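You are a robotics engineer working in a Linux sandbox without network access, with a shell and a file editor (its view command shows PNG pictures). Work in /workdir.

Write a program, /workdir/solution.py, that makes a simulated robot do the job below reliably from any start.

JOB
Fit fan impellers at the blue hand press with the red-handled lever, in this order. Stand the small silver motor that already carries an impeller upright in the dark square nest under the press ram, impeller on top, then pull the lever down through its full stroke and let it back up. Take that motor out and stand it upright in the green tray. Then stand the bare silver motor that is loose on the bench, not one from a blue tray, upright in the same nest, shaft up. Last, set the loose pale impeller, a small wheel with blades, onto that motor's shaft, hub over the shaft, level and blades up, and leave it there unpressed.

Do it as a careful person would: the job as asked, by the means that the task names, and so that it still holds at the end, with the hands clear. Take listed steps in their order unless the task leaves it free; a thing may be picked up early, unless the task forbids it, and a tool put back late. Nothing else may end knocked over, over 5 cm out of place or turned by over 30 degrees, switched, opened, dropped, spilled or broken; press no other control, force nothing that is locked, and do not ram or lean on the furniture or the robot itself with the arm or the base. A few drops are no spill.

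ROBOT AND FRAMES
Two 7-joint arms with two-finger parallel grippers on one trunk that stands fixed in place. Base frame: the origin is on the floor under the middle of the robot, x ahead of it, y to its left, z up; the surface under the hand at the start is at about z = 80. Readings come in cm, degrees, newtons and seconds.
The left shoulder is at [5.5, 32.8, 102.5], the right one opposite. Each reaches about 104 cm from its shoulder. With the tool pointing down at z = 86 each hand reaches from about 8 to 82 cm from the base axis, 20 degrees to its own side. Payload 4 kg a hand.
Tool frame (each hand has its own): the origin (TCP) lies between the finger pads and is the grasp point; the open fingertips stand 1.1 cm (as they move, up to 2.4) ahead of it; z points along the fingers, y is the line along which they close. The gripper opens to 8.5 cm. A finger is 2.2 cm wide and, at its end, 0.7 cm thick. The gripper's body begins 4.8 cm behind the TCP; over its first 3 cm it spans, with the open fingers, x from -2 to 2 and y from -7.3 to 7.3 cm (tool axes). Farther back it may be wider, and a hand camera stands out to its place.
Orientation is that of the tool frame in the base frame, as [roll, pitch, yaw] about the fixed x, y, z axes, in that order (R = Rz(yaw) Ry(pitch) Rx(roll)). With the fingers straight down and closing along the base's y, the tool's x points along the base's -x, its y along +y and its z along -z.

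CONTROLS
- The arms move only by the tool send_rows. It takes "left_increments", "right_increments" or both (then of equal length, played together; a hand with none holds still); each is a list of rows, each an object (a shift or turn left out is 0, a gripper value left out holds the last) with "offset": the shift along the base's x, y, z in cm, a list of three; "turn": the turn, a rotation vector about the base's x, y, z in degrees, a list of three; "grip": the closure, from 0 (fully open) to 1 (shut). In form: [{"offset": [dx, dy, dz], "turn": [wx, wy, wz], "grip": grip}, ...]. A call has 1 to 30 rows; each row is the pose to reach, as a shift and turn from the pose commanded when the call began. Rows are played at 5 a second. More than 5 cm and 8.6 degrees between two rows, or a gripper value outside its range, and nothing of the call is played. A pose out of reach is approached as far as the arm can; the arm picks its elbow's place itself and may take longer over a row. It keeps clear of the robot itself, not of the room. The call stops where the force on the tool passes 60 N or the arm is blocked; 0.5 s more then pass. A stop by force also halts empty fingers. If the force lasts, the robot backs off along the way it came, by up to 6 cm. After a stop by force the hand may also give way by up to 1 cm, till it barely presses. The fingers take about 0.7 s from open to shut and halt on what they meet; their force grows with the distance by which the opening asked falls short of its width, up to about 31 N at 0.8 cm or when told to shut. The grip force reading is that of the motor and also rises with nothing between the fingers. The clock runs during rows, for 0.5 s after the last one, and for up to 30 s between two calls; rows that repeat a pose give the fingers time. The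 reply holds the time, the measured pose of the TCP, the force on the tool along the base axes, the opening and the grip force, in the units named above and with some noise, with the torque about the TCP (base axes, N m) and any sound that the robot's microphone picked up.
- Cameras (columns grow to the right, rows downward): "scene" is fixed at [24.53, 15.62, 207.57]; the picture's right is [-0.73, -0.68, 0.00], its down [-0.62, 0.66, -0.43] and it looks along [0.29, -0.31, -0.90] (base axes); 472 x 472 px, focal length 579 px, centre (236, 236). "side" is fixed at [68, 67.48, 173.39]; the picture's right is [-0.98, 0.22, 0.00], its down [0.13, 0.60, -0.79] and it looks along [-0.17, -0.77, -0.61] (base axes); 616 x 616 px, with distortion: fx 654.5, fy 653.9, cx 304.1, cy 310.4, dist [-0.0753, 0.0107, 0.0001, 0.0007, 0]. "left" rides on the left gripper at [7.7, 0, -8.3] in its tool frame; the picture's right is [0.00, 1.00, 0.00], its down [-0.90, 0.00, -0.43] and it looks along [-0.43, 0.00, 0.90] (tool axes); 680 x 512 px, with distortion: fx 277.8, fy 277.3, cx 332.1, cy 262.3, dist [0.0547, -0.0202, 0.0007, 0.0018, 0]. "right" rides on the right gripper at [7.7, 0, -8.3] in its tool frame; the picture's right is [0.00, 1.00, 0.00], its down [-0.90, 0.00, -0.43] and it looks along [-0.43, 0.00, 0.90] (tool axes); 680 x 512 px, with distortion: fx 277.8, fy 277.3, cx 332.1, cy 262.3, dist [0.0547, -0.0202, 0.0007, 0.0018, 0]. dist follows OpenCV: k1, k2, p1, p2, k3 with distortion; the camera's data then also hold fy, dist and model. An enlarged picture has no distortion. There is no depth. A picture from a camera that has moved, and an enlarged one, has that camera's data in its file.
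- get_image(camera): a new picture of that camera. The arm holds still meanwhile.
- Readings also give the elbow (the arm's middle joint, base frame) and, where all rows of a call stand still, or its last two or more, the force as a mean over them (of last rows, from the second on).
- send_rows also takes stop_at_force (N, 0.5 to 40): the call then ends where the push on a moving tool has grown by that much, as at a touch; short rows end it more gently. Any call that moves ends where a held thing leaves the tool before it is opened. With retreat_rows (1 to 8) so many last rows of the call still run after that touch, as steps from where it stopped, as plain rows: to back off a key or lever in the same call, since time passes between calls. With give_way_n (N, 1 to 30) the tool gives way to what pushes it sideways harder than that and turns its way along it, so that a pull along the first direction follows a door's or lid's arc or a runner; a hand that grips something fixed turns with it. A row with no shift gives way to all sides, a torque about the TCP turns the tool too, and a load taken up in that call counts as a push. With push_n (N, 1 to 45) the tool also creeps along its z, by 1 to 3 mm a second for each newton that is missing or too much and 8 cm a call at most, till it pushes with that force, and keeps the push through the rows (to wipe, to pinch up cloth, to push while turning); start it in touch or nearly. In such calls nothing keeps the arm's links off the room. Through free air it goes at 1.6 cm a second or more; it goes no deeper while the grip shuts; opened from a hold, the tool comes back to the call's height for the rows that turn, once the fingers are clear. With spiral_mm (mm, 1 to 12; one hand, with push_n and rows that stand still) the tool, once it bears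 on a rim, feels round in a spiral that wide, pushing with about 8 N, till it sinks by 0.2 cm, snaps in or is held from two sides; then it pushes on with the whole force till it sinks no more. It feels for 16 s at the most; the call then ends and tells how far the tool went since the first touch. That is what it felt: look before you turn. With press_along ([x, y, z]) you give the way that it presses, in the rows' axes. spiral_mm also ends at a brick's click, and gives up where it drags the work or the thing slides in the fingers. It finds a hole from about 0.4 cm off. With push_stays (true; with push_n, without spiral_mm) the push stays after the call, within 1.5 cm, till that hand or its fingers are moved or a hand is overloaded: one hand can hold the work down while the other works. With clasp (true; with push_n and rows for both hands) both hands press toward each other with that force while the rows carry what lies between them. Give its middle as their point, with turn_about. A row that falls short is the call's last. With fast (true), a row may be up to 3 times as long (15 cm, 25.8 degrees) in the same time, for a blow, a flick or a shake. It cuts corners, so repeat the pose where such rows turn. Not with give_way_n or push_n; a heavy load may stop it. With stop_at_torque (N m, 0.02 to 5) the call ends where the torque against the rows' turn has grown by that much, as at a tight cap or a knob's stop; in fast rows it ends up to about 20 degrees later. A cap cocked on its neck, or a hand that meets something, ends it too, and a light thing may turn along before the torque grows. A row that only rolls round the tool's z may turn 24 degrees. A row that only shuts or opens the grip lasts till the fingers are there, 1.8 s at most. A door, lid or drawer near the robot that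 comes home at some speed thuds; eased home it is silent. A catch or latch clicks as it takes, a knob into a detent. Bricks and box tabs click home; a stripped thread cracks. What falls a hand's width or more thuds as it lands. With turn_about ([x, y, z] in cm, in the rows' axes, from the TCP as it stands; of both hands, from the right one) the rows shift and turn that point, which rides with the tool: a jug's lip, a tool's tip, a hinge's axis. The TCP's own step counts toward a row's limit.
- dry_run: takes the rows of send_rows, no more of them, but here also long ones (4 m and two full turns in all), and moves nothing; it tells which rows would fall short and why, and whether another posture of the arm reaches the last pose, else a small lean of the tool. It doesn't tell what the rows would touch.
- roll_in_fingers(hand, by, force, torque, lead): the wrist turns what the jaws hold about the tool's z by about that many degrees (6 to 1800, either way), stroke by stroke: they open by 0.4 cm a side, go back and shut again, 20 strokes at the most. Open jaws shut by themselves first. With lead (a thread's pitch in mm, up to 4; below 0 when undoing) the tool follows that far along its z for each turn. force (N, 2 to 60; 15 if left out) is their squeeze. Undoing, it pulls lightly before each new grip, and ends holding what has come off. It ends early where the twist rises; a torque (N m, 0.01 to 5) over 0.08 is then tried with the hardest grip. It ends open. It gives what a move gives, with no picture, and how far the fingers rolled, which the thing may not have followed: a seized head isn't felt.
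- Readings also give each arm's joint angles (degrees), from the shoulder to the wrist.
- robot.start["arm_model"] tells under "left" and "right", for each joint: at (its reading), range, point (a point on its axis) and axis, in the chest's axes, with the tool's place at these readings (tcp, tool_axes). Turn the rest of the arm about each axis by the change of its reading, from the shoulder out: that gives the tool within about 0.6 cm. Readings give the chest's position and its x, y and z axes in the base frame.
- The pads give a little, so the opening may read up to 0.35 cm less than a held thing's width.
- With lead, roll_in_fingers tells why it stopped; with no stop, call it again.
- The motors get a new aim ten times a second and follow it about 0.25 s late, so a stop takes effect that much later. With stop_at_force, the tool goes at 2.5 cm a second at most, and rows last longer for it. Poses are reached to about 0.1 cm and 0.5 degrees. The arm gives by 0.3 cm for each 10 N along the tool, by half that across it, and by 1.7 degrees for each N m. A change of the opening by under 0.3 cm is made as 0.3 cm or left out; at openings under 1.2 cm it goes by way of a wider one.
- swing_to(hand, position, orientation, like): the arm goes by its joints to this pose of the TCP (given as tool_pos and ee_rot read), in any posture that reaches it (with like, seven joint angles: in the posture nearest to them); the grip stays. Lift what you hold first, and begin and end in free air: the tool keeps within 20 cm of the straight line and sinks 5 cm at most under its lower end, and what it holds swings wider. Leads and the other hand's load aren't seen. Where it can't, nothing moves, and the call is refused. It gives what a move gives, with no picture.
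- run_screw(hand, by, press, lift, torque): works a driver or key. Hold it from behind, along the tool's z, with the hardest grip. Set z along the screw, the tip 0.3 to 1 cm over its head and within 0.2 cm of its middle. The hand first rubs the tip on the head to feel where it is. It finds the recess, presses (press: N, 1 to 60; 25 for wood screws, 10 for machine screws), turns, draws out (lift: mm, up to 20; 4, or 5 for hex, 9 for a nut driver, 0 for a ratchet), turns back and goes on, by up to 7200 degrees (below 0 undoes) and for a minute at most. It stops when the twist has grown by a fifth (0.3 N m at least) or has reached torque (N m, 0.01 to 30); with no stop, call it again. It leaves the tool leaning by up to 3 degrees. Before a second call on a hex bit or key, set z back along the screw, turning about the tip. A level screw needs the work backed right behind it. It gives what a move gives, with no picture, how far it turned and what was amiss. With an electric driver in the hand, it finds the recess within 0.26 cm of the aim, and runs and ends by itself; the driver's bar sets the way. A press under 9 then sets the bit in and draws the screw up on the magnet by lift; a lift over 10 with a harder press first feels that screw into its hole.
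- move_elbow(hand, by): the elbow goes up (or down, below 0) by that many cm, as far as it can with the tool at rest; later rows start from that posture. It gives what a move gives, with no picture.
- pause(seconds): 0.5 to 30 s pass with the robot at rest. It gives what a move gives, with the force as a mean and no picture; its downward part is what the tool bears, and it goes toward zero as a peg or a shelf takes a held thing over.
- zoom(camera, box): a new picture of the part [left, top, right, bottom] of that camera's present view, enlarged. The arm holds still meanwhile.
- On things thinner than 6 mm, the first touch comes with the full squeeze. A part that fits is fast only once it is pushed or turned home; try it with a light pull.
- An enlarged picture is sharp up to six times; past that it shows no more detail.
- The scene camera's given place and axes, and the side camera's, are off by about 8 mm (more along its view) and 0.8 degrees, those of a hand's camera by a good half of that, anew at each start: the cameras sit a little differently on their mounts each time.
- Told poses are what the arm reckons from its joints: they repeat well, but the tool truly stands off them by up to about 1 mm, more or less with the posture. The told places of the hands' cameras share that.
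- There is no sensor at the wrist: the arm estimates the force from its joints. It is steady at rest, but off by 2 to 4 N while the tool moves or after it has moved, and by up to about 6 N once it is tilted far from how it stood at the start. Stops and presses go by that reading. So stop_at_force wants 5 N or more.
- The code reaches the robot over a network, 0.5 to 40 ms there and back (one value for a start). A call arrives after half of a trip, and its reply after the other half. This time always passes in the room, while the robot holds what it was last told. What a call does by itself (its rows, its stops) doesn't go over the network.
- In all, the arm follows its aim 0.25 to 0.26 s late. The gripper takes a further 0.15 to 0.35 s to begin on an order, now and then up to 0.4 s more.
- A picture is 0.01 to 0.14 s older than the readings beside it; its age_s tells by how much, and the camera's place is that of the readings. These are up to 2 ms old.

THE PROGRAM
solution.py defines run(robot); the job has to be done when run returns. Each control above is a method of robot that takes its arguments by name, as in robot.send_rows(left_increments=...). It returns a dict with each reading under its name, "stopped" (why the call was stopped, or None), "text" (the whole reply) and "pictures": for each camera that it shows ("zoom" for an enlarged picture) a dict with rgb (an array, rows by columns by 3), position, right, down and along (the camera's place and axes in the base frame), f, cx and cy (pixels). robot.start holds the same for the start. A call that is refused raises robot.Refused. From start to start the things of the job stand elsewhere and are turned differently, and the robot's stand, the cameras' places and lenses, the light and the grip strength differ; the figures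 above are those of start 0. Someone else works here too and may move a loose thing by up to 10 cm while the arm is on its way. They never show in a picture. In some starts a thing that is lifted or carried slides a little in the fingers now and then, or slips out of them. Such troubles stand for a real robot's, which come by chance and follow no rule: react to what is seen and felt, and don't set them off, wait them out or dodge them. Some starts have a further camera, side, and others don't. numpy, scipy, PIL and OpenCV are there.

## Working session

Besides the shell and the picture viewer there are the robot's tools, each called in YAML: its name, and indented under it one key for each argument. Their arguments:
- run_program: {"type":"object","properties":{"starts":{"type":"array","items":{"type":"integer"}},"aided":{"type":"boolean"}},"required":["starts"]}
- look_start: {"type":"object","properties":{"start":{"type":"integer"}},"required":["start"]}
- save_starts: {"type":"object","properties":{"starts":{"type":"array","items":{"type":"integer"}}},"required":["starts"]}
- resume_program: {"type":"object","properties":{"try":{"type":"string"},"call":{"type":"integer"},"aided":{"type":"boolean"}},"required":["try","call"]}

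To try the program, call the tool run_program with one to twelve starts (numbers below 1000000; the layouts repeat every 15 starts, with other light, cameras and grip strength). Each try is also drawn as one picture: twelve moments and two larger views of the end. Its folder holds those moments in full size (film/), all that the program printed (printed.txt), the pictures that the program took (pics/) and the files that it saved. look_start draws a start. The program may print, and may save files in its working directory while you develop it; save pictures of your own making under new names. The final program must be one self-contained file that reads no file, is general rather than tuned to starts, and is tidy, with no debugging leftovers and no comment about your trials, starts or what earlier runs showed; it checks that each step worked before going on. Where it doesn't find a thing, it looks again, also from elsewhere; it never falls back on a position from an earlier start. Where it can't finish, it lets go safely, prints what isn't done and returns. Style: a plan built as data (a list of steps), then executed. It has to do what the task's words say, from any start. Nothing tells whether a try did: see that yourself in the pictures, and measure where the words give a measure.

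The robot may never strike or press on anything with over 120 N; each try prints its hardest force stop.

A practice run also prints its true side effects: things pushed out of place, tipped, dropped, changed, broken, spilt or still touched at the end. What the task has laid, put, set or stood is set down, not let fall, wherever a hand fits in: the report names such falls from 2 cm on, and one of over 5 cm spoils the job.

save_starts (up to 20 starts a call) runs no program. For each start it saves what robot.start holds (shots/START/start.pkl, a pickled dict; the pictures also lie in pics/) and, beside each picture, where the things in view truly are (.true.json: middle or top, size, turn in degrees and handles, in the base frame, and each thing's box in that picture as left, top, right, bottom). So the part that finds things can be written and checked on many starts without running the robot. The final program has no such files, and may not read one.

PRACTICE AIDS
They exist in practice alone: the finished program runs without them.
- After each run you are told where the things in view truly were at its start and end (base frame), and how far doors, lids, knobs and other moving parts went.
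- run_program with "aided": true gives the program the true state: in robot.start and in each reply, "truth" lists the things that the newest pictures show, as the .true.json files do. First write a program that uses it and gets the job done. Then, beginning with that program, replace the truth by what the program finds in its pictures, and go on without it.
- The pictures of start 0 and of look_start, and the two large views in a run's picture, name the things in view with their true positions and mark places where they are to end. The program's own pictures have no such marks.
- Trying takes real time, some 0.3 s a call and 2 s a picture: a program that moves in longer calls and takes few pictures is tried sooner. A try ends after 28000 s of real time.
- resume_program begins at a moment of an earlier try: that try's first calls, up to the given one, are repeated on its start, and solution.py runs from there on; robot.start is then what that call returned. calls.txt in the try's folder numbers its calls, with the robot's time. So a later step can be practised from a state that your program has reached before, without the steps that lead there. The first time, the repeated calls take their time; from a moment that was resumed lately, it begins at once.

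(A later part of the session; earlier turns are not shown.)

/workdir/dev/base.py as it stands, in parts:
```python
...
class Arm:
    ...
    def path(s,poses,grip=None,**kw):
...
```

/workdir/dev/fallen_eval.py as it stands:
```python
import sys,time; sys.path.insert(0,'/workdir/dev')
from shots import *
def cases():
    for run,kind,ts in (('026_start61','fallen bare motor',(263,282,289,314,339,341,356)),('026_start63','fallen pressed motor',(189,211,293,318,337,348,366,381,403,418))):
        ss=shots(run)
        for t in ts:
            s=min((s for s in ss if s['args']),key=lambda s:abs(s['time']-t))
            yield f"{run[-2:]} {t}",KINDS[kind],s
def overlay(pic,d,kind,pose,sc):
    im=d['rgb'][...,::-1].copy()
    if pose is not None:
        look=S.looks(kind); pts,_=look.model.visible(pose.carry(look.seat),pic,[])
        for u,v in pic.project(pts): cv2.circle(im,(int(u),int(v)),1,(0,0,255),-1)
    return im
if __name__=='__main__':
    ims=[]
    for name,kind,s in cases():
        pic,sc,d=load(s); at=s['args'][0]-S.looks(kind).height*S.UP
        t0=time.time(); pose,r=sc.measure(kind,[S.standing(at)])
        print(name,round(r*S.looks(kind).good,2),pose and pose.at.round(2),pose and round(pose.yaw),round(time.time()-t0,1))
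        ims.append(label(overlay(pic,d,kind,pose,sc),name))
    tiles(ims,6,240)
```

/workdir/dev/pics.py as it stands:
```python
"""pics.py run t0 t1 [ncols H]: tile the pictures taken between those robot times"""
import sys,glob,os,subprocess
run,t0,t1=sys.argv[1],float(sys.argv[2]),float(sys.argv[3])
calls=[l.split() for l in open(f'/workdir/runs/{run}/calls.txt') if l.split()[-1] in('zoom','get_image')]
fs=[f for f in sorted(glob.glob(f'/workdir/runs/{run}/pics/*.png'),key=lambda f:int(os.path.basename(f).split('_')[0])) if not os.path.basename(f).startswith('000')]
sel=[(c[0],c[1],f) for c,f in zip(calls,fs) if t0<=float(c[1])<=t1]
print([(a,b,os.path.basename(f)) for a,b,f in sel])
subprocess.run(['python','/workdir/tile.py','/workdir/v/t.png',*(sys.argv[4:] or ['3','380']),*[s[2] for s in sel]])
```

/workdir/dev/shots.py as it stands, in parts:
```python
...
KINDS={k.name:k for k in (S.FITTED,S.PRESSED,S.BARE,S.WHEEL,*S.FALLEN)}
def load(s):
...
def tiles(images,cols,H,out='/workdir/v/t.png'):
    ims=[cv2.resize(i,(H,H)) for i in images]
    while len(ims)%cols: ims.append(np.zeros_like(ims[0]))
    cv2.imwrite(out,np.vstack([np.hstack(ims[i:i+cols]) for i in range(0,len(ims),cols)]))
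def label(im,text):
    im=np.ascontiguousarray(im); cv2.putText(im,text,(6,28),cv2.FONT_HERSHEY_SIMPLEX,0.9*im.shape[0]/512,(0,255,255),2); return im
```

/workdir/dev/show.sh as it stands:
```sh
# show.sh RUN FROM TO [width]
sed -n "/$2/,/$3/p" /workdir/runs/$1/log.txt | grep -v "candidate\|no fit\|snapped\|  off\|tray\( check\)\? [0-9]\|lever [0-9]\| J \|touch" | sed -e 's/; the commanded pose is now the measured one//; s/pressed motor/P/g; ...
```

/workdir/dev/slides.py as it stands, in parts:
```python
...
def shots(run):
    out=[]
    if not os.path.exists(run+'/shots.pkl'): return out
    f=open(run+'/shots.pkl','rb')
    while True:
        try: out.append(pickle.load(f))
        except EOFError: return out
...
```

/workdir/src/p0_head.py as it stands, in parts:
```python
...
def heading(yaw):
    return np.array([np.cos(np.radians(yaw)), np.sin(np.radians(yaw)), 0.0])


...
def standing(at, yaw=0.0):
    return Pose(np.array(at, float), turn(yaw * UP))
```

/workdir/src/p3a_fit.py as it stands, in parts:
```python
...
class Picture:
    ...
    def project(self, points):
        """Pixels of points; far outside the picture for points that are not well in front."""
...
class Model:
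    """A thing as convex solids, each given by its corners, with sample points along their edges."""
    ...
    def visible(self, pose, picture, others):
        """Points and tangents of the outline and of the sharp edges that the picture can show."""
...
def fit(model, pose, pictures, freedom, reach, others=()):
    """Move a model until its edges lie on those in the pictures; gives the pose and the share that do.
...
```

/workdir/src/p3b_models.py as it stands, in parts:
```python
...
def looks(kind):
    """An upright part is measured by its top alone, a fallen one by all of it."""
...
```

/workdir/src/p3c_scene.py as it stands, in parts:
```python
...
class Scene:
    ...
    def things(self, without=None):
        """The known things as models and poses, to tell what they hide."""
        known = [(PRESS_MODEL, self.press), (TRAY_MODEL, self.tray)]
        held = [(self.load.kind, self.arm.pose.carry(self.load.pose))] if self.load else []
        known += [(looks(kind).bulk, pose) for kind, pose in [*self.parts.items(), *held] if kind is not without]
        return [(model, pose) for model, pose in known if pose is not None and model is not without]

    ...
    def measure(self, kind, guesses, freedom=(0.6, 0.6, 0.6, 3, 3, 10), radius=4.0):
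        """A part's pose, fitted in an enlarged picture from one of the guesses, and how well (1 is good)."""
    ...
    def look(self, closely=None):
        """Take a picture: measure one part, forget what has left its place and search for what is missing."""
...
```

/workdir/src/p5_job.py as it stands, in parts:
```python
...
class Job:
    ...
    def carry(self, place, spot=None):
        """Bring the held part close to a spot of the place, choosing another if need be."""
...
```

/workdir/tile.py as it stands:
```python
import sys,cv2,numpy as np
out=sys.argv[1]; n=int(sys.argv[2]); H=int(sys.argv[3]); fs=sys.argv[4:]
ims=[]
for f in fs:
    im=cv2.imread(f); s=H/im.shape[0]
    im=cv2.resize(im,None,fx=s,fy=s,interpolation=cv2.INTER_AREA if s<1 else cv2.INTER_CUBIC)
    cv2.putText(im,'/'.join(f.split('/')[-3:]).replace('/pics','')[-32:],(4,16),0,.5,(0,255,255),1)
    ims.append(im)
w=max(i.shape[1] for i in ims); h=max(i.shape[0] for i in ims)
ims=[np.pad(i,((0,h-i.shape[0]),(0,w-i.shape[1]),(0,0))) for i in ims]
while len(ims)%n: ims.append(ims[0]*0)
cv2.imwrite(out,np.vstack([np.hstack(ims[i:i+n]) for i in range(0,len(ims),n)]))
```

run_program:
  starts: [81,82,83,84,85]

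```text
start 81: the program ran to its end; ended at 375 s after 223 calls; force stops 0; side effects: motor new tipped; untested small motor was let fall 3 cm into its place; picture: runs/029_start81/film.png
truly, at the start (base frame, cm): motor with loose impeller middle [55.2, 13.2, 82.6], turned -124.0 degrees; arbor press nest top [68.0, 8.0, 83.8], turned -90.0 degrees; arbor press lever middle [74.5, 2.0, 116.3], turned to -0.0 degrees (shut 0.0, open 100.0); passed tray top [43.4, -40.5, 80.4], turned -118.0 degrees; untested small motor middle [45.5, -2.4, 82.6], turned 126.0 degrees; unchecked impeller middle [44.8, -15.0, 80.8], turned -134.0 degrees; passed tray middle [43.4, -40.5, 81.5], turned -118.0 degrees; motor tester ram middle [70.0, -25.0, 103.9], slid to 0.0 (shut 0.0, open 8.5); impeller middle [55.2, 13.2, 85.5], slid to 0.0 (shut 0.0, open 0.5); arbor press ram middle [68.0, 8.0, 106.5], slid to -0.0 (shut 0.0, open 6.0); motor tester power switch middle [67.5, -37.7, 84.8], turned to 0.0 degrees (shut 0.0, open 70.0); motor tester start button middle [68.1, -43.0, 84.5], slid to -0.0 (shut 0.0, open 0.4); motor reject tray middle [40.0, -64.3, 82.5], turned 0.0 degrees
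truly, at the end (base frame, cm): motor with loose impeller middle [46.7, -32.8, 83.0], turned -92.0 degrees; arbor press nest top [68.0, 8.0, 83.8], turned -90.0 degrees; arbor press lever middle [74.5, 2.0, 116.3], turned to -0.0 degrees (shut 0.0, open 100.0); passed tray top [43.4, -40.5, 80.4], turned -118.0 degrees; untested small motor middle [54.1, 4.2, 81.4], turned 114.0 degrees; unchecked impeller middle [44.8, -15.0, 80.8], turned -134.0 degrees; arbor press ram middle [68.0, 8.0, 106.5], slid to 0.0 (shut 0.0, open 6.0); motor bench tools drawer middle [42.0, -18.0, 69.0], slid to 0.0 (shut 0.0, open 35.2); impeller middle [46.7, -32.8, 85.4], slid to 0.5 (shut 0.0, open 0.5); motor tester ram middle [70.0, -25.0, 103.9], slid to 0.0 (shut 0.0, open 8.5); motor reject tray middle [40.0, -64.3, 82.5], turned 0.0 degrees; passed tray middle [43.4, -40.5, 81.5], turned -118.0 degrees; motor tester power switch middle [67.5, -37.7, 84.8], turned to 0.0 degrees (shut 0.0, open 70.0)
truly, parts that move: arbor press lever turns from 0 (shut) to 100 (open) degrees: -0 at the start, -0 to 100 on the way, -0 at the end; motor tester ram slides from 0 (shut) to 85 (open) mm: 0 at the start, 0 to 0 on the way, 0 at the end; impeller slides from 0 (shut) to 5 (open) mm: 0 at the start, 0 to 5 on the way, 5 at the end; arbor press ram slides from 0 (shut) to 60 (open) mm: -0 at the start, -0 to 60 on the way, 0 at the end; motor tester power switch turns from 0 (shut) to 70 (open) degrees: 0 at the start, 0 to 0 on the way, 0 at the end; motor tester start button slides from 0 (shut) to 4 (open) mm: -0 at the start, -0 to -0 on the way, -0 at the end; impeller balancer power switch turns from 0 (shut) to 70 (open) degrees: 0 at the start, 0 to 0 on the way, 0 at the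 end; motor bench tools drawer slides from 0 (shut) to 352 (open) mm: 0 at the start, 0 to 0 on the way, 0 at the end
Trouble while trying to stand the motor that carries an impeller in the nest: practice mishap.
Trouble while trying to stand the bare motor in the nest: practice mishap.
Trouble while trying to stand the bare motor in the nest: no free way to take the fallen bare motor and set it down.
Trouble while trying to stand the bare motor in the nest: no free way to take the fallen bare motor and set it down.
Trouble while trying to stand the bare motor in the nest: no free way to take the fallen bare motor and set it down.
Trouble while trying to stand the bare motor in the nest: no free way to take the fallen bare motor and set it down.
Trouble while trying to stand the bare motor in the nest: no free way to take the fallen bare motor and set it down.
Trouble while trying to stand the bare motor in the nest: no free way to take the fallen bare motor and set it down.
Trouble while trying to stand the bare motor in the nest: no free way to take the fallen bare motor and set it down.
Not done: stand the bare motor in the nest; set the loose impeller on its shaft; take the hand away.

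start 82: the program ran to its end; ended at 441 s after 265 calls; force stops 0; side effects: none; picture: runs/029_start82/film.png
truly, at the start (base frame, cm): motor with loose impeller middle [59.3, 14.0, 82.6], turned 149.0 degrees; arbor press nest top [73.0, 13.0, 83.8], turned -90.0 degrees; arbor press lever middle [79.5, 7.0, 116.3], turned to -0.0 degrees (shut 0.0, open 100.0); passed tray top [43.7, -15.3, 80.4], turned 135.0 degrees; untested small motor middle [66.4, -2.2, 82.6], turned -148.0 degrees; unchecked impeller middle [46.5, 4.6, 80.8], turned -154.0 degrees; motor reject tray middle [45.0, -41.9, 82.5], turned 0.0 degrees; passed tray middle [43.7, -15.3, 81.5], turned 135.0 degrees; impeller middle [59.3, 14.0, 85.5], slid to 0.0 (shut 0.0, open 0.5); motor tester ram middle [75.0, -20.0, 103.9], slid to 0.0 (shut 0.0, open 8.5); arbor press ram middle [73.0, 13.0, 106.5], slid to -0.0 (shut 0.0, open 6.0)
truly, at the end (base frame, cm): motor with loose impeller middle [53.1, -17.8, 83.0], turned 163.0 degrees; arbor press nest top [73.0, 13.0, 83.8], turned -90.0 degrees; arbor press lever middle [79.5, 7.0, 116.3], turned to -0.0 degrees (shut 0.0, open 100.0); passed tray top [43.7, -15.3, 80.4], turned 135.0 degrees; untested small motor middle [73.0, 13.0, 86.4], turned -177.0 degrees; unchecked impeller middle [72.9, 13.0, 89.9], turned -88.0 degrees; arbor press ram middle [73.0, 13.0, 106.5], slid to 0.0 (shut 0.0, open 6.0); impeller middle [53.1, -17.8, 85.4], slid to 0.5 (shut 0.0, open 0.5); passed tray middle [43.7, -15.3, 81.5], turned 135.0 degrees; motor tester ram middle [75.0, -20.0, 103.9], slid to 0.0 (shut 0.0, open 8.5); motor bench tools drawer middle [47.0, -13.0, 69.0], slid to 0.0 (shut 0.0, open 35.2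); to check tray middle [43.0, -66.9, 81.5], turned -90.0 degrees
truly, parts that move: arbor press lever turns from 0 (shut) to 100 (open) degrees: -0 at the start, -0 to 100 on the way, -0 at the end; impeller slides from 0 (shut) to 5 (open) mm: 0 at the start, 0 to 5 on the way, 5 at the end; motor tester ram slides from 0 (shut) to 85 (open) mm: 0 at the start, 0 to 0 on the way, 0 at the end; arbor press ram slides from 0 (shut) to 60 (open) mm: -0 at the start, -0 to 60 on the way, 0 at the end; impeller balancer power switch turns from 0 (shut) to 70 (open) degrees: 0 at the start, 0 to 0 on the way, 0 at the end; motor bench tools drawer slides from 0 (shut) to 352 (open) mm: 0 at the start, 0 to 0 on the way, 0 at the end; motor tester power switch turns from 0 (shut) to 70 (open) degrees: 0 at the start, 0 to 0 on the way, 0 at the end; motor tester start button slides from 0 (shut) to 4 (open) mm: -0 at the start, -0 to -0 on the way, -0 at the end
Trouble while trying to stand the motor that carries an impeller in the nest: practice mishap.
Trouble while trying to stand the bare motor in the nest: practice mishap.
The job is done.

start 83: the program ran to its end; ended at 459 s after 282 calls; force stops 0; side effects: none; picture: runs/029_start83/film.png
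truly, at the start (base frame, cm): motor with loose impeller middle [56.9, 25.3, 82.6], turned 25.0 degrees; arbor press nest top [78.0, 8.0, 83.8], turned -90.0 degrees; arbor press lever middle [84.5, 2.0, 116.3], turned to -0.0 degrees (shut 0.0, open 100.0); passed tray top [45.7, -22.9, 80.4], turned 111.0 degrees; untested small motor middle [66.0, -7.3, 82.6], turned -16.0 degrees; unchecked impeller middle [49.9, -2.2, 80.8], turned -107.0 degrees; impeller middle [56.9, 25.3, 85.5], slid to 0.0 (shut 0.0, open 0.5); passed tray middle [45.7, -22.9, 81.5], turned 111.0 degrees; motor reject tray middle [50.0, -45.7, 82.5], turned 0.0 degrees; motor tester ram middle [80.0, -25.0, 103.9], slid to 0.0 (shut 0.0, open 8.5)
truly, at the end (base frame, cm): motor with loose impeller middle [47.1, -13.4, 83.0], turned -38.0 degrees; arbor press nest top [78.0, 8.0, 83.8], turned -90.0 degrees; arbor press lever middle [84.5, 2.0, 116.3], turned to -0.0 degrees (shut 0.0, open 100.0); passed tray top [45.7, -22.9, 80.4], turned 111.0 degrees; untested small motor middle [77.8, 7.8, 86.4], turned 8.0 degrees; unchecked impeller middle [77.7, 7.8, 89.9], turned -50.0 degrees; arbor press ram middle [78.0, 8.0, 106.5], slid to 0.0 (shut 0.0, open 6.0); impeller middle [47.1, -13.4, 85.4], slid to 0.5 (shut 0.0, open 0.5); motor tester ram middle [80.0, -25.0, 103.9], slid to 0.0 (shut 0.0, open 8.5); motor bench tools drawer middle [52.0, -18.0, 69.0], slid to 0.0 (shut 0.0, open 35.2); passed tray middle [45.7, -22.9, 81.5], turned 111.0 degrees
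truly, parts that move: arbor press lever turns from 0 (shut) to 100 (open) degrees: -0 at the start, -0 to 99.9 on the way, -0 at the end; impeller slides from 0 (shut) to 5 (open) mm: 0 at the start, 0 to 5 on the way, 5 at the end; motor tester ram slides from 0 (shut) to 85 (open) mm: 0 at the start, 0 to 0 on the way, 0 at the end; arbor press ram slides from 0 (shut) to 60 (open) mm: -0 at the start, -0 to 59.9 on the way, 0 at the end; motor bench tools drawer slides from 0 (shut) to 352 (open) mm: 0 at the start, 0 to 0 on the way, 0 at the end; motor tester power switch turns from 0 (shut) to 70 (open) degrees: 0 at the start, 0 to 0 on the way, 0 at the end; motor tester start button slides from 0 (shut) to 4 (open) mm: -0 at the start, -0 to -0 on the way, -0 at the end
Trouble while trying to stand the motor that carries an impeller in the nest: practice mishap.
Trouble while trying to stand the bare motor in the nest: practice mishap.
The job is done.

start 84: the program ran to its end; ended at 357 s after 218 calls; force stops 0; side effects: none; picture: runs/029_start84/film.png
truly, at the start (base frame, cm): motor with loose impeller middle [65.9, 39.8, 82.6], turned 89.0 degrees; arbor press nest top [73.0, 23.0, 83.8], turned -90.0 degrees; arbor press lever middle [79.5, 17.0, 116.3], turned to -0.0 degrees (shut 0.0, open 100.0); passed tray top [58.1, -25.7, 80.4], turned -22.0 degrees; untested small motor middle [58.6, 11.6, 82.6], turned 174.0 degrees; unchecked impeller middle [48.7, 13.7, 80.8], turned 11.0 degrees; motor reject tray middle [45.0, -50.3, 82.5], turned 0.0 degrees; arbor press ram middle [73.0, 23.0, 106.5], slid to -0.0 (shut 0.0, open 6.0); passed tray middle [58.1, -25.7, 81.5], turned -22.0 degrees; impeller middle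 [65.9, 39.8, 85.5], slid to 0.0 (shut 0.0, open 0.5); impeller balancer power switch middle [56.5, -56.0, 84.0], turned to 0.0 degrees (shut 0.0, open 70.0)
truly, at the end (base frame, cm): motor with loose impeller middle [54.8, -19.1, 83.0], turned -71.0 degrees; arbor press nest top [73.0, 23.0, 83.8], turned -90.0 degrees; arbor press lever middle [79.5, 17.0, 116.3], turned to -0.0 degrees (shut 0.0, open 100.0); passed tray top [58.1, -25.7, 80.4], turned -22.0 degrees; untested small motor middle [72.9, 23.0, 86.4], turned 146.0 degrees; unchecked impeller middle [72.9, 23.0, 89.9], turned -16.0 degrees; arbor press ram middle [73.0, 23.0, 106.5], slid to 0.0 (shut 0.0, open 6.0); motor tester ram middle [75.0, -10.0, 103.9], slid to 0.0 (shut 0.0, open 8.5); motor bench tools drawer middle [47.0, -3.0, 69.0], slid to 0.0 (shut 0.0, open 35.2); impeller middle [54.8, -19.1, 85.4], slid to 0.5 (shut 0.0, open 0.5); to check tray middle [43.0, -75.3, 81.5], turned -90.0 degrees; motor reject tray middle [45.0, -50.3, 82.5], turned 0.0 degrees
truly, parts that move: arbor press lever turns from 0 (shut) to 100 (open) degrees: -0 at the start, -0 to 100 on the way, -0 at the end; arbor press ram slides from 0 (shut) to 60 (open) mm: -0 at the start, -0 to 60 on the way, 0 at the end; impeller slides from 0 (shut) to 5 (open) mm: 0 at the start, 0 to 5 on the way, 5 at the end; impeller balancer power switch turns from 0 (shut) to 70 (open) degrees: 0 at the start, 0 to 0 on the way, 0 at the end; motor tester ram slides from 0 (shut) to 85 (open) mm: 0 at the start, 0 to 0 on the way, 0 at the end; motor bench tools drawer slides from 0 (shut) to 352 (open) mm: 0 at the start, 0 to 0 on the way, 0 at the end; motor tester power switch turns from 0 (shut) to 70 (open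) degrees: 0 at the start, 0 to 0 on the way, 0 at the end; motor tester start button slides from 0 (shut) to 4 (open) mm: -0 at the start, -0 to -0 on the way, -0 at the end
Trouble while trying to stand the motor that carries an impeller in the nest: practice mishap.
Trouble while trying to stand the bare motor in the nest: practice mishap.
The job is done.

start 85: the program ran to its end; ended at 179 s after 121 calls; force stops 0; side effects: rotor tipped; picture: runs/029_start85/film.png
truly, at the start (base frame, cm): motor with loose impeller middle [53.3, 8.0, 82.6], turned 56.0 degrees; arbor press nest top [68.0, 8.0, 83.8], turned -90.0 degrees; arbor press lever middle [74.5, 2.0, 116.3], turned to -0.0 degrees (shut 0.0, open 100.0); passed tray top [49.6, -43.7, 80.4], turned -164.0 degrees; untested small motor middle [34.4, -13.2, 82.6], turned -100.0 degrees; unchecked impeller middle [51.3, -14.2, 80.8], turned 22.0 degrees; motor tester ram middle [70.0, -25.0, 103.9], slid to 0.0 (shut 0.0, open 8.5); passed tray middle [49.6, -43.7, 81.5], turned -164.0 degrees; arbor press ram middle [68.0, 8.0, 106.5], slid to -0.0 (shut 0.0, open 6.0); impeller middle [53.3, 8.0, 85.5], slid to 0.0 (shut 0.0, open 0.5); motor tester power switch middle [67.5, -37.7, 84.8], turned to 0.0 degrees (shut 0.0, open 70.0); motor tester start button middle [68.1, -43.0, 84.5], slid to -0.0 (shut 0.0, open 0.4); motor reject tray middle [40.0, -64.4, 82.5], turned 0.0 degrees
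truly, at the end (base frame, cm): motor with loose impeller middle [67.2, 1.4, 84.4], turned -5.0 degrees; arbor press nest top [68.0, 8.0, 83.8], turned -90.0 degrees; arbor press lever middle [74.5, 2.0, 116.3], turned to -0.0 degrees (shut 0.0, open 100.0); passed tray top [49.6, -43.7, 80.4], turned -164.0 degrees; untested small motor middle [34.4, -13.2, 82.6], turned -100.0 degrees; unchecked impeller middle [51.3, -14.2, 80.8], turned 22.0 degrees; impeller middle [67.0, -1.0, 84.4], slid to 0.5 (shut 0.0, open 0.5); arbor press ram middle [68.0, 8.0, 106.5], slid to 0.0 (shut 0.0, open 6.0); motor bench tools drawer middle [42.0, -18.0, 69.0], slid to 0.0 (shut 0.0, open 35.2); motor tester ram middle [70.0, -25.0, 103.9], slid to 0.0 (shut 0.0, open 8.5); motor reject tray middle [40.0, -64.4, 82.5], turned 0.0 degrees; motor tester power switch middle [67.5, -37.7, 84.8], turned to 0.0 degrees (shut 0.0, open 70.0)
truly, parts that move: arbor press lever turns from 0 (shut) to 100 (open) degrees: -0 at the start, -0 to 100 on the way, -0 at the end; motor tester ram slides from 0 (shut) to 85 (open) mm: 0 at the start, 0 to 0 on the way, 0 at the end; arbor press ram slides from 0 (shut) to 60 (open) mm: -0 at the start, -0 to 60 on the way, 0 at the end; impeller slides from 0 (shut) to 5 (open) mm: 0 at the start, 0 to 5 on the way, 5 at the end; motor tester power switch turns from 0 (shut) to 70 (open) degrees: 0 at the start, 0 to 0 on the way, 0 at the end; motor tester start button slides from 0 (shut) to 4 (open) mm: -0 at the start, -0 to -0 on the way, -0 at the end; impeller balancer power switch turns from 0 (shut) to 70 (open) degrees: 0 at the start, 0 to 0 on the way, 0 at the end; motor bench tools drawer slides from 0 (shut) to 352 (open)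 mm: 0 at the start, 0 to 0 on the way, 0 at the end
Trouble while trying to stand the motor that carries an impeller in the nest: practice mishap.
Trouble while trying to stand that motor in the green tray: the arm was stopped: stopped in row 8 (left hand): the held thing left the tool; the commanded pose is now the measured one.
Trouble while trying to stand that motor in the green tray: no free way to take the fallen pressed motor and set it down.
Trouble while trying to stand that motor in the green tray: no free way to take the fallen pressed motor and set it down.
Trouble while trying to stand that motor in the green tray: no free way to take the fallen pressed motor and set it down.
Trouble while trying to stand that motor in the green tray: no free way to take the fallen pressed motor and set it down.
Trouble while trying to stand that motor in the green tray: no free way to take the fallen pressed motor and set it down.
Trouble while trying to stand that motor in the green tray: no free way to take the fallen pressed motor and set it down.
Trouble while trying to stand that motor in the green tray: no free way to take the fallen pressed motor and set it down.
Not done: stand that motor in the green tray; stand the bare motor in the nest; set the loose impeller on its shaft; take the hand away.
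```

```bash
cd /workdir && sh dev/show.sh 029_start81 "DONE look" "DONE stand the mo"; sh dev/show.sh 029_start81 "DONE stand that" "zzz" | head -12; echo; sh dev/show.sh 029_start85 "DONE look" "zzz" | head -24; echo;  sh dev/show.sh 029_start83 "DONE look" "DONE stand the mo"; sh dev/show.sh 029_start83 "DONE stand that" "DONE stand the bare"; python dev/pics.py 029_start85 150 170 4 300
```

```text
30 DONE look over the bench
54 F 0.60 [55.18 13.33 80.02] 51.81 0.23
60 TAKEN F 70 2.70 2.74
65 MISHAP F [64.84 8.04 88.57 20.38]
65 TROUBLE practice mishap [64.84 8.04 88.57 20.38] 70.10 6.38 [move, _put_and_knock, put, carry, _follow_and_lose]
65 LETGO
100 fallen F 0.48 [52.69 3.77 79.91] -165.10 0.00
112 draw back
136 fallen F 0.58 [52.63 3.70 79.94] -164.66 0.00
146 TAKEN fallen F -11.60 3.33 2.70
154 F 0.68 [40.72 6.74 81.11] -104.64 0.23
157 F 0.69 [40.69 6.75 80.30] -71.93 0.24
159 LETGO
167 F 0.60 [40.71 6.71 79.96] -137.40 0.31
191 F 0.61 [40.65 6.68 80.03] -137.44 0.41
197 TAKEN F 70 2.70 2.77
204 F 0.66 [67.94 8.00 86.06] -71.98 0.76
206 F 0.66 [67.92 8.01 84.18] -71.98 0.78
209 LETGO
217 F 0.63 [67.94 8.05 83.75] -6.81 0.17
217 DONE stand the motor that carries an impeller in the nest
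295 DONE stand that motor in the green tray
303 B 0.61 [45.51 -2.24 79.90] -1.34 0.28
309 TAKEN B 70 2.75 2.70
318 MISHAP B [48.81 2.24 87.53 24.44]
318 TROUBLE practice mishap [48.81 2.24 87.53 24.44] 27.70 5.40 [move, _put_and_knock, put, carry, _follow_and_lose]
318 LETGO
323 fallen B 0.46 [54.07 4.30 79.85] 24.65 0.00
356 fallen B 0.41 [54.09 4.27 79.92] 24.38 0.00
361 fallen B 0.42 [54.09 4.28 79.94] 24.30 0.00
363 fallen B 0.52 [92.85 16.50 79.56] 95.61 0.00
363 TROUBLE no free way to take the fallen B and set it down [52.44 3.49 89.08 24.29] 65.80 4.60 [move, _put_and_knock, put, approach, choose]
366 TROUBLE no free way to take the fallen B and set it down [48.77 1.88 90.90 24.29] 65.80 4.60 [move, _put_and_knock, put, approach, choose]

31 DONE look over the bench
54 F 0.67 [53.27 7.89 80.09] 1.69 0.15
59 TAKEN F 70 2.70 2.72
64 MISHAP F [64.04 7.44 88.81 15.58]
64 TROUBLE practice mishap [64.04 7.44 88.81 15.58] 70.30 6.40 [move, _put_and_knock, put, carry, _follow_and_lose]
64 LETGO
68 F 0.73 [65.73 6.84 84.52] 17.74 0.05
72 F 0.69 [65.76 6.79 84.52] 17.71 0.16
78 TAKEN F 70 2.70 2.75
80 F 0.76 [68.00 7.67 86.11] 50.48 0.46
83 F 0.76 [68.01 7.80 84.35] 83.19 0.43
86 LETGO
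94 F 0.71 [68.09 7.72 83.93] 17.53 0.27
94 DONE stand the motor that carries an impeller in the nest
95 F 0.72 [68.09 7.72 83.94] 50.26 0.26
95 wheel height 0.10
116 >> heard: thud
138 F 0.72 [68.07 7.71 83.44] 50.25 0.20
138 wheel height -0.50
138 DONE pull the lever through its stroke and let it back up
141 P 0.73 [68.07 7.71 83.96] 50.24 0.12
147 TAKEN P 70 5.00 5.12
149 STOP  8 : the held thing left the tool 1 [66.35 1.01 90.52] 2.85
149 TROUBLE the arm was stopped:  8 : the held thing left the tool [66.35 1.01 90.52 -4.35] 70.40 2.85 [move, _put_and_knock, put, carry, _follow_and_lose, follow, follow]

32 DONE look over the bench
57 F 0.63 [57.03 25.31 80.30] 4.10 0.51
62 TAKEN F 70 2.70 2.72
72 MISHAP F [63.66 9.21 89.20 27.96]
72 TROUBLE practice mishap [63.66 9.21 89.20 27.96] 27.60 6.40 [move, _put_and_knock, put, carry, _follow_and_lose]
72 LETGO
77 fallen F 0.48 [66.90 13.55 80.24] 48.86 0.00
106 fallen F 0.61 [67.14 13.52 80.20] 48.96 0.00
116 TAKEN fallen F -11.60 3.33 2.65
123 F 0.72 [54.99 13.55 81.35] 51.89 0.40
126 F 0.72 [54.90 13.60 80.76] 51.91 0.37
128 LETGO
136 F 0.67 [54.90 13.64 80.15] 52.13 0.27
160 F 0.62 [54.90 13.79 80.28] 52.26 0.36
166 TAKEN F 70 2.70 2.72
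171 F 0.71 [77.72 7.87 86.22] 47.69 0.72
174 F 0.70 [77.85 7.90 84.57] 47.71 0.71
176 LETGO
184 F 0.66 [77.94 7.93 84.17] 47.90 0.51
184 DONE stand the motor that carries an impeller in the nest
257 DONE stand that motor in the green tray
263 B 0.66 [66.18 -7.29 80.25] 8.84 0.35
267 B 0.67 [66.20 -7.29 80.24] 6.56 0.45
272 TAKEN B 70 2.75 2.72
284 MISHAP B [67.92 9.56 91.72 -32.67]
284 TROUBLE practice mishap [67.92 9.56 91.72 -32.67] 69.90 5.40 [move, _put_and_knock, put, carry, _follow_and_lose]
284 LETGO
289 fallen B 0.56 [67.98 -2.16 80.17] -111.88 0.00
295 fallen B 0.41 [68.47 -0.72 80.15] 69.95 0.00
298 fallen B 0.45 [67.88 -2.17 80.29] -112.39 0.00
304 TAKEN fallen B 66 2.13 5.32
311 LETGO
317 fallen B 0.46 [58.87 4.06 80.61] -102.39 0.00
339 fallen B 0.46 [58.93 3.93 80.13] -102.63 0.00
345 TAKEN fallen B -26 2.85 2.67
352 B 0.66 [52.94 12.78 81.32] -104.03 0.22
355 B 0.66 [52.91 12.93 80.87] -105.22 0.27
358 LETGO
367 B 0.63 [52.92 13.00 80.02] -92.44 0.25
390 B 0.66 [52.81 12.86 80.17] -90.80 0.39
396 TAKEN B 70 2.75 2.67
401 B 0.58 [78.03 7.93 86.26] -89.35 0.61
404 B 0.58 [77.87 7.89 84.70] -90.95 0.48
407 LETGO
415 B 0.60 [77.85 7.92 84.08] 23.06 0.17
415 DONE stand the B in the nest
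[('98', '153.6', '119_left.png'), ('100', '154.9', '121_zoom.png'), ('102', '159.9', '123_zoom.png'), ('104', '165.0', '126_zoom.png'), ('107', '169.0', '129_left.png')]
```

View /workdir/v/t.png

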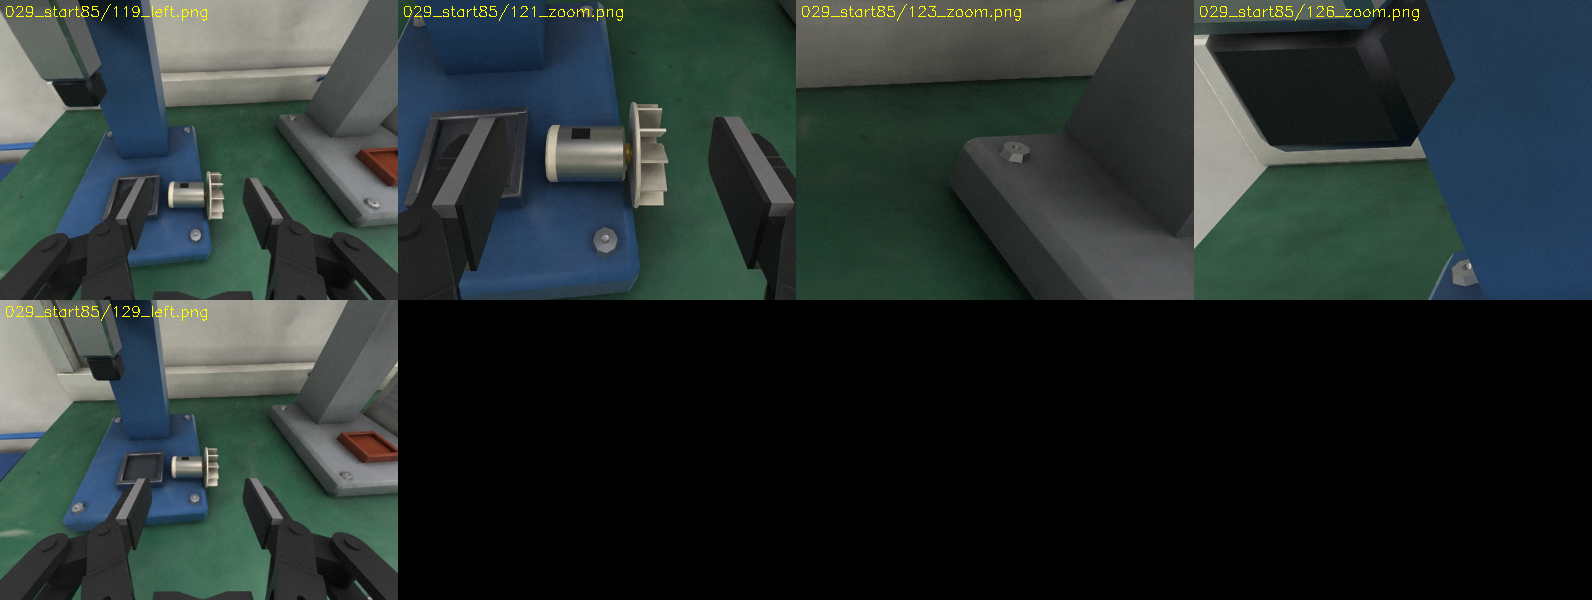

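```bash
cd /workdir && cat > /tmp/a.py <<'E'
import sys; sys.path.insert(0,'/workdir/dev')
from fallen_eval import *
ims=[]
for run,ts in (('029_start81',(323,356,361,363)),('029_start83',(289,295,298,317))):
  ss=shots(run); kind=KINDS['fallen bare motor']
  for t in ts:
    s=min((s for s in ss if s['args'] and s['time']<t+0.5),key=lambda s:abs(s['time']-t))
    pic,sc,d=load(s); at=s['args'][0]-S.looks(kind).height*S.UP
    pose,r=sc.measure(kind,[S.standing(at)])
    print(t,round(r*0.45,2),pose and pose.at.round(2),pose and round(pose.yaw))
    ims.append(label(overlay(pic,d,kind,pose,sc),f"{t} {r*.45:.2f}"))
tiles(ims,4,380)
E
python /tmp/a.py; sh dev/show.sh 028_start75 "DONE pull" "DONE stand that" | grep -A3 STOP
```

```text
323 0.46 [54.07  4.3  79.85] 25
356 0.41 [54.09  4.27 79.92] 24
361 0.42 [54.09  4.28 79.94] 24
363 0.52 [92.85 16.5  79.56] 96
289 0.56 [67.98 -2.16 80.17] -112
295 0.41 [68.47 -0.72 80.15] 70
298 0.45 [67.88 -2.17 80.29] -112
317 0.49 [58.83  4.06 80.49] -103
181 STOP  14 : the held thing left the tool 1 [56.72 -29.33 89.21] 2.20
181 TROUBLE the arm was stopped:  14 : the held thing left the tool [56.72 -29.33 89.21 -53.66] 69.90 2.20 [move, put, carry, _follow_and_lose, follow, follow]
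181 LETGO
197 fallen P 0.52 [53.83 -28.53 79.90] -124.57 0.00
```

View /workdir/v/t.png

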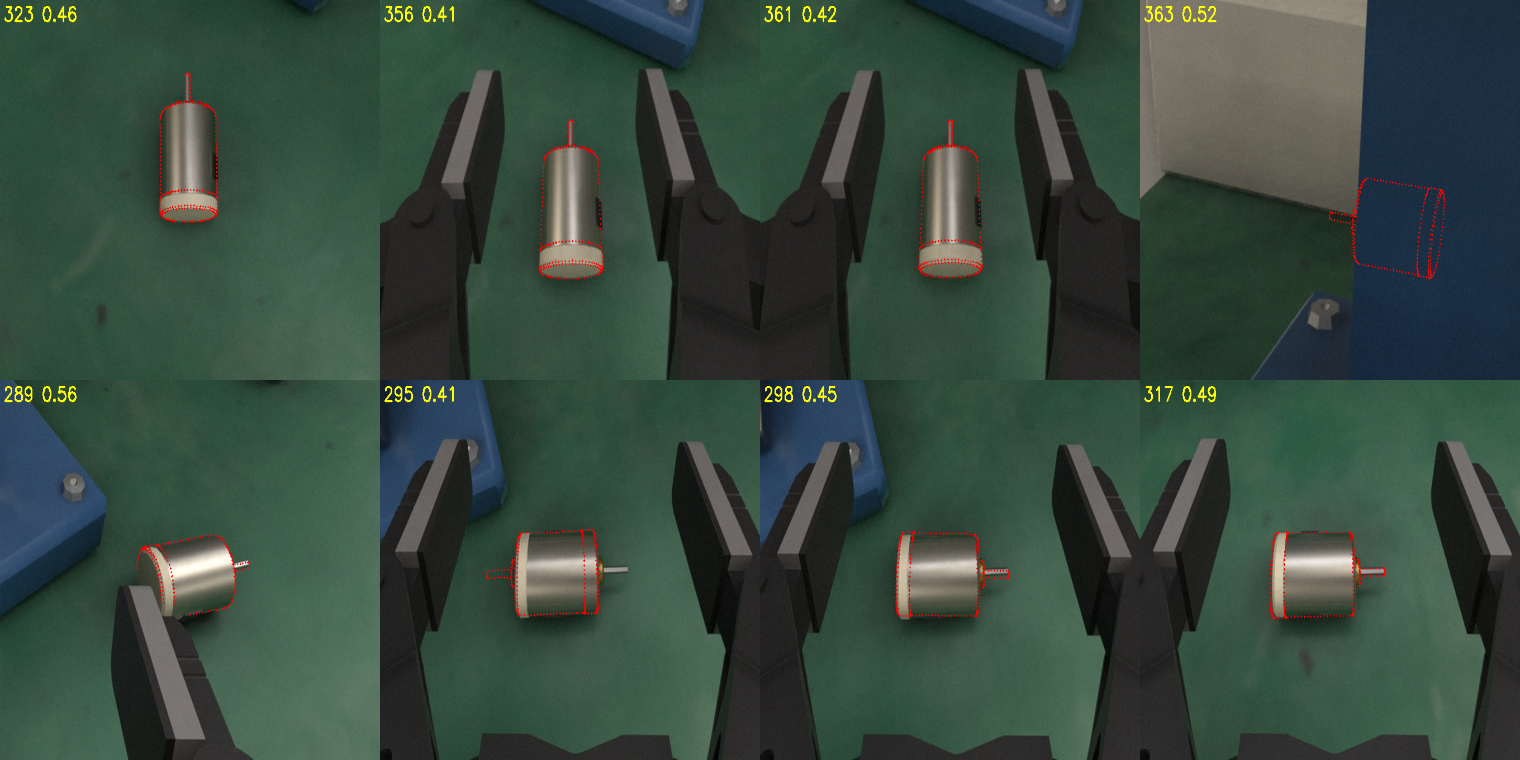

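```bash
cd /workdir && cat > dev/flip_eval.py <<'E'
import sys; sys.path.insert(0,'/workdir/dev')
from shots import *
kind=KINDS['fallen bare motor']; look=S.looks(kind)
C=[('029_start81',(323,356,361),(54.08,4.28,79.92),24.4),('029_start83',(289,295,298),(67.9,-2.17,80.2),-112),('029_start83',(317,339),(58.93,3.93,80.13),-102.6),
   ('026_start61',(263,282,289),(58.15,4.67,79.9),-35),('026_start61',(314,339,341,356),(54.82,14.7,79.9),-76.5),('027_start68',(192,),(82.5,8.0,83.7),0.6)]
def cover(model,pose,pic,others):
    p,t=model.visible(pose,pic,others); dx,dy=(pic.project(p+0.01*t)-pic.project(p)).T
    w=(np.round(np.arctan2(dy,dx)/np.pi*8)%8).astype(int); u=pic.project(p).round().astype(int)
    return np.array(pic.edge_maps)[w,u[:,1],u[:,0]].mean()
def variants():
    T=S.turned; M=S.MOTOR_SOLIDS
    yield 'now',look.model
    plain=[T([(1.41,0),(1.41,0.62)],32),T([(1.38,0.62),(1.38,3.72)],32),T([(0.475,3.8),(0.475,4.08)],16),M[3]]
    yield 'plain',S.Model(plain,0.15)
    plain=[T([(1.39,0.03),(1.41,0.62)],40),T([(1.39,0.62),(1.37,3.74)],40),T([(0.475,3.8),(0.475,4.08)],16),M[3]]
    yield 'plain2',S.Model(plain,0.15)
V=list(variants())
for run,ts,at,yaw in C:
    ss=shots(run)
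    for t in ts:
        s=min((s for s in ss if s['args'] and s['time']<t+0.5),key=lambda s:abs(s['time']-t)); pic,sc,d=load(s); others=sc.things(kind); row=f"{run[-2:]} {t}"
        for name,model in V:
            row+=f" | {name}"
            for g in (S.standing(at,yaw),S.standing(at-1.5*S.heading(yaw),yaw+180)):
                p,sh=S.fit(model,g.carry(look.seat),[pic],[.6,.6,.6,8,8,10],0.6,others); p,sh2=S.fit(model,p,[pic],[.6,.6,.6,8,8,10],0.15,others)
                row+=f" {sh:.2f}/{sh2:.2f} c{cover(model,p,pic,others):.2f}"
        print(row)
E
python dev/flip_eval.py
```

```text
81 323 | now 0.46/0.46 c0.79 0.36/0.37 c0.55 | plain 0.46/0.46 c0.80 0.34/0.33 c0.54 | plain2 0.47/0.46 c0.82 0.34/0.33 c0.53
81 356 | now 0.40/0.41 c0.73 0.33/0.32 c0.49 | plain 0.39/0.39 c0.73 0.31/0.31 c0.46 | plain2 0.43/0.42 c0.75 0.29/0.28 c0.46
81 361 | now 0.39/0.42 c0.75 0.33/0.33 c0.51 | plain 0.41/0.42 c0.75 0.30/0.30 c0.48 | plain2 0.44/0.42 c0.77 0.27/0.27 c0.47
83 289 | now 0.56/0.56 c0.85 0.57/0.57 c0.67 | plain 0.54/0.55 c0.83 0.49/0.49 c0.62 | plain2 0.62/0.62 c0.85 0.52/0.53 c0.65
83 295 | now 0.46/0.42 c0.85 0.25/0.27 c0.54 | plain 0.58/0.53 c0.81 0.25/0.28 c0.54 | plain2 0.57/0.53 c0.86 0.29/0.30 c0.56
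83 298 | now 0.43/0.44 c0.82 0.26/0.27 c0.55 | plain 0.58/0.56 c0.82 0.30/0.28 c0.56 | plain2 0.54/0.53 c0.86 0.30/0.30 c0.57
83 317 | now 0.41/0.42 c0.87 0.25/0.25 c0.54 | plain 0.53/0.55 c0.84 0.31/0.32 c0.57 | plain2 0.61/0.63 c0.89 0.30/0.31 c0.58
83 339 | now 0.46/0.46 c0.78 0.28/0.28 c0.61 | plain 0.44/0.43 c0.78 0.38/0.37 c0.62 | plain2 0.44/0.43 c0.80 0.36/0.33 c0.62
61 263 | now 0.50/0.50 c0.82 0.45/0.45 c0.60 | plain 0.47/0.47 c0.82 0.40/0.41 c0.55 | plain2 0.50/0.51 c0.84 0.41/0.40 c0.57
61 282 | now 0.48/0.49 c0.82 0.43/0.43 c0.60 | plain 0.45/0.47 c0.82 0.41/0.40 c0.58 | plain2 0.51/0.52 c0.83 0.38/0.38 c0.58
61 289 | now 0.46/0.47 c0.82 0.41/0.41 c0.61 | plain 0.43/0.44 c0.81 0.40/0.41 c0.60 | plain2 0.50/0.50 c0.83 0.40/0.38 c0.61
61 314 | now 0.51/0.52 c0.84 0.47/0.47 c0.68 | plain 0.53/0.51 c0.85 0.46/0.45 c0.65 | plain2 0.56/0.58 c0.87 0.47/0.46 c0.64
61 339 | now 0.55/0.55 c0.83 0.34/0.34 c0.70 | plain 0.52/0.52 c0.82 0.34/0.34 c0.67 | plain2 0.54/0.54 c0.84 0.40/0.45 c0.65
61 341 | now 0.55/0.56 c0.84 0.38/0.38 c0.69 | plain 0.51/0.52 c0.82 0.46/0.46 c0.68 | plain2 0.50/0.55 c0.85 0.43/0.41 c0.67
61 356 | now 0.56/0.58 c0.88 0.46/0.45 c0.62 | plain 0.60/0.63 c0.92 0.45/0.46 c0.61 | plain2 0.61/0.62 c0.92 0.43/0.45 c0.60
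68 192 | now 0.23/0.21 c0.48 0.19/0.18 c0.44 | plain 0.35/0.33 c0.46 0.19/0.24 c0.57 | plain2 0.23/0.26 c0.51 0.21/0.26 c0.64
```

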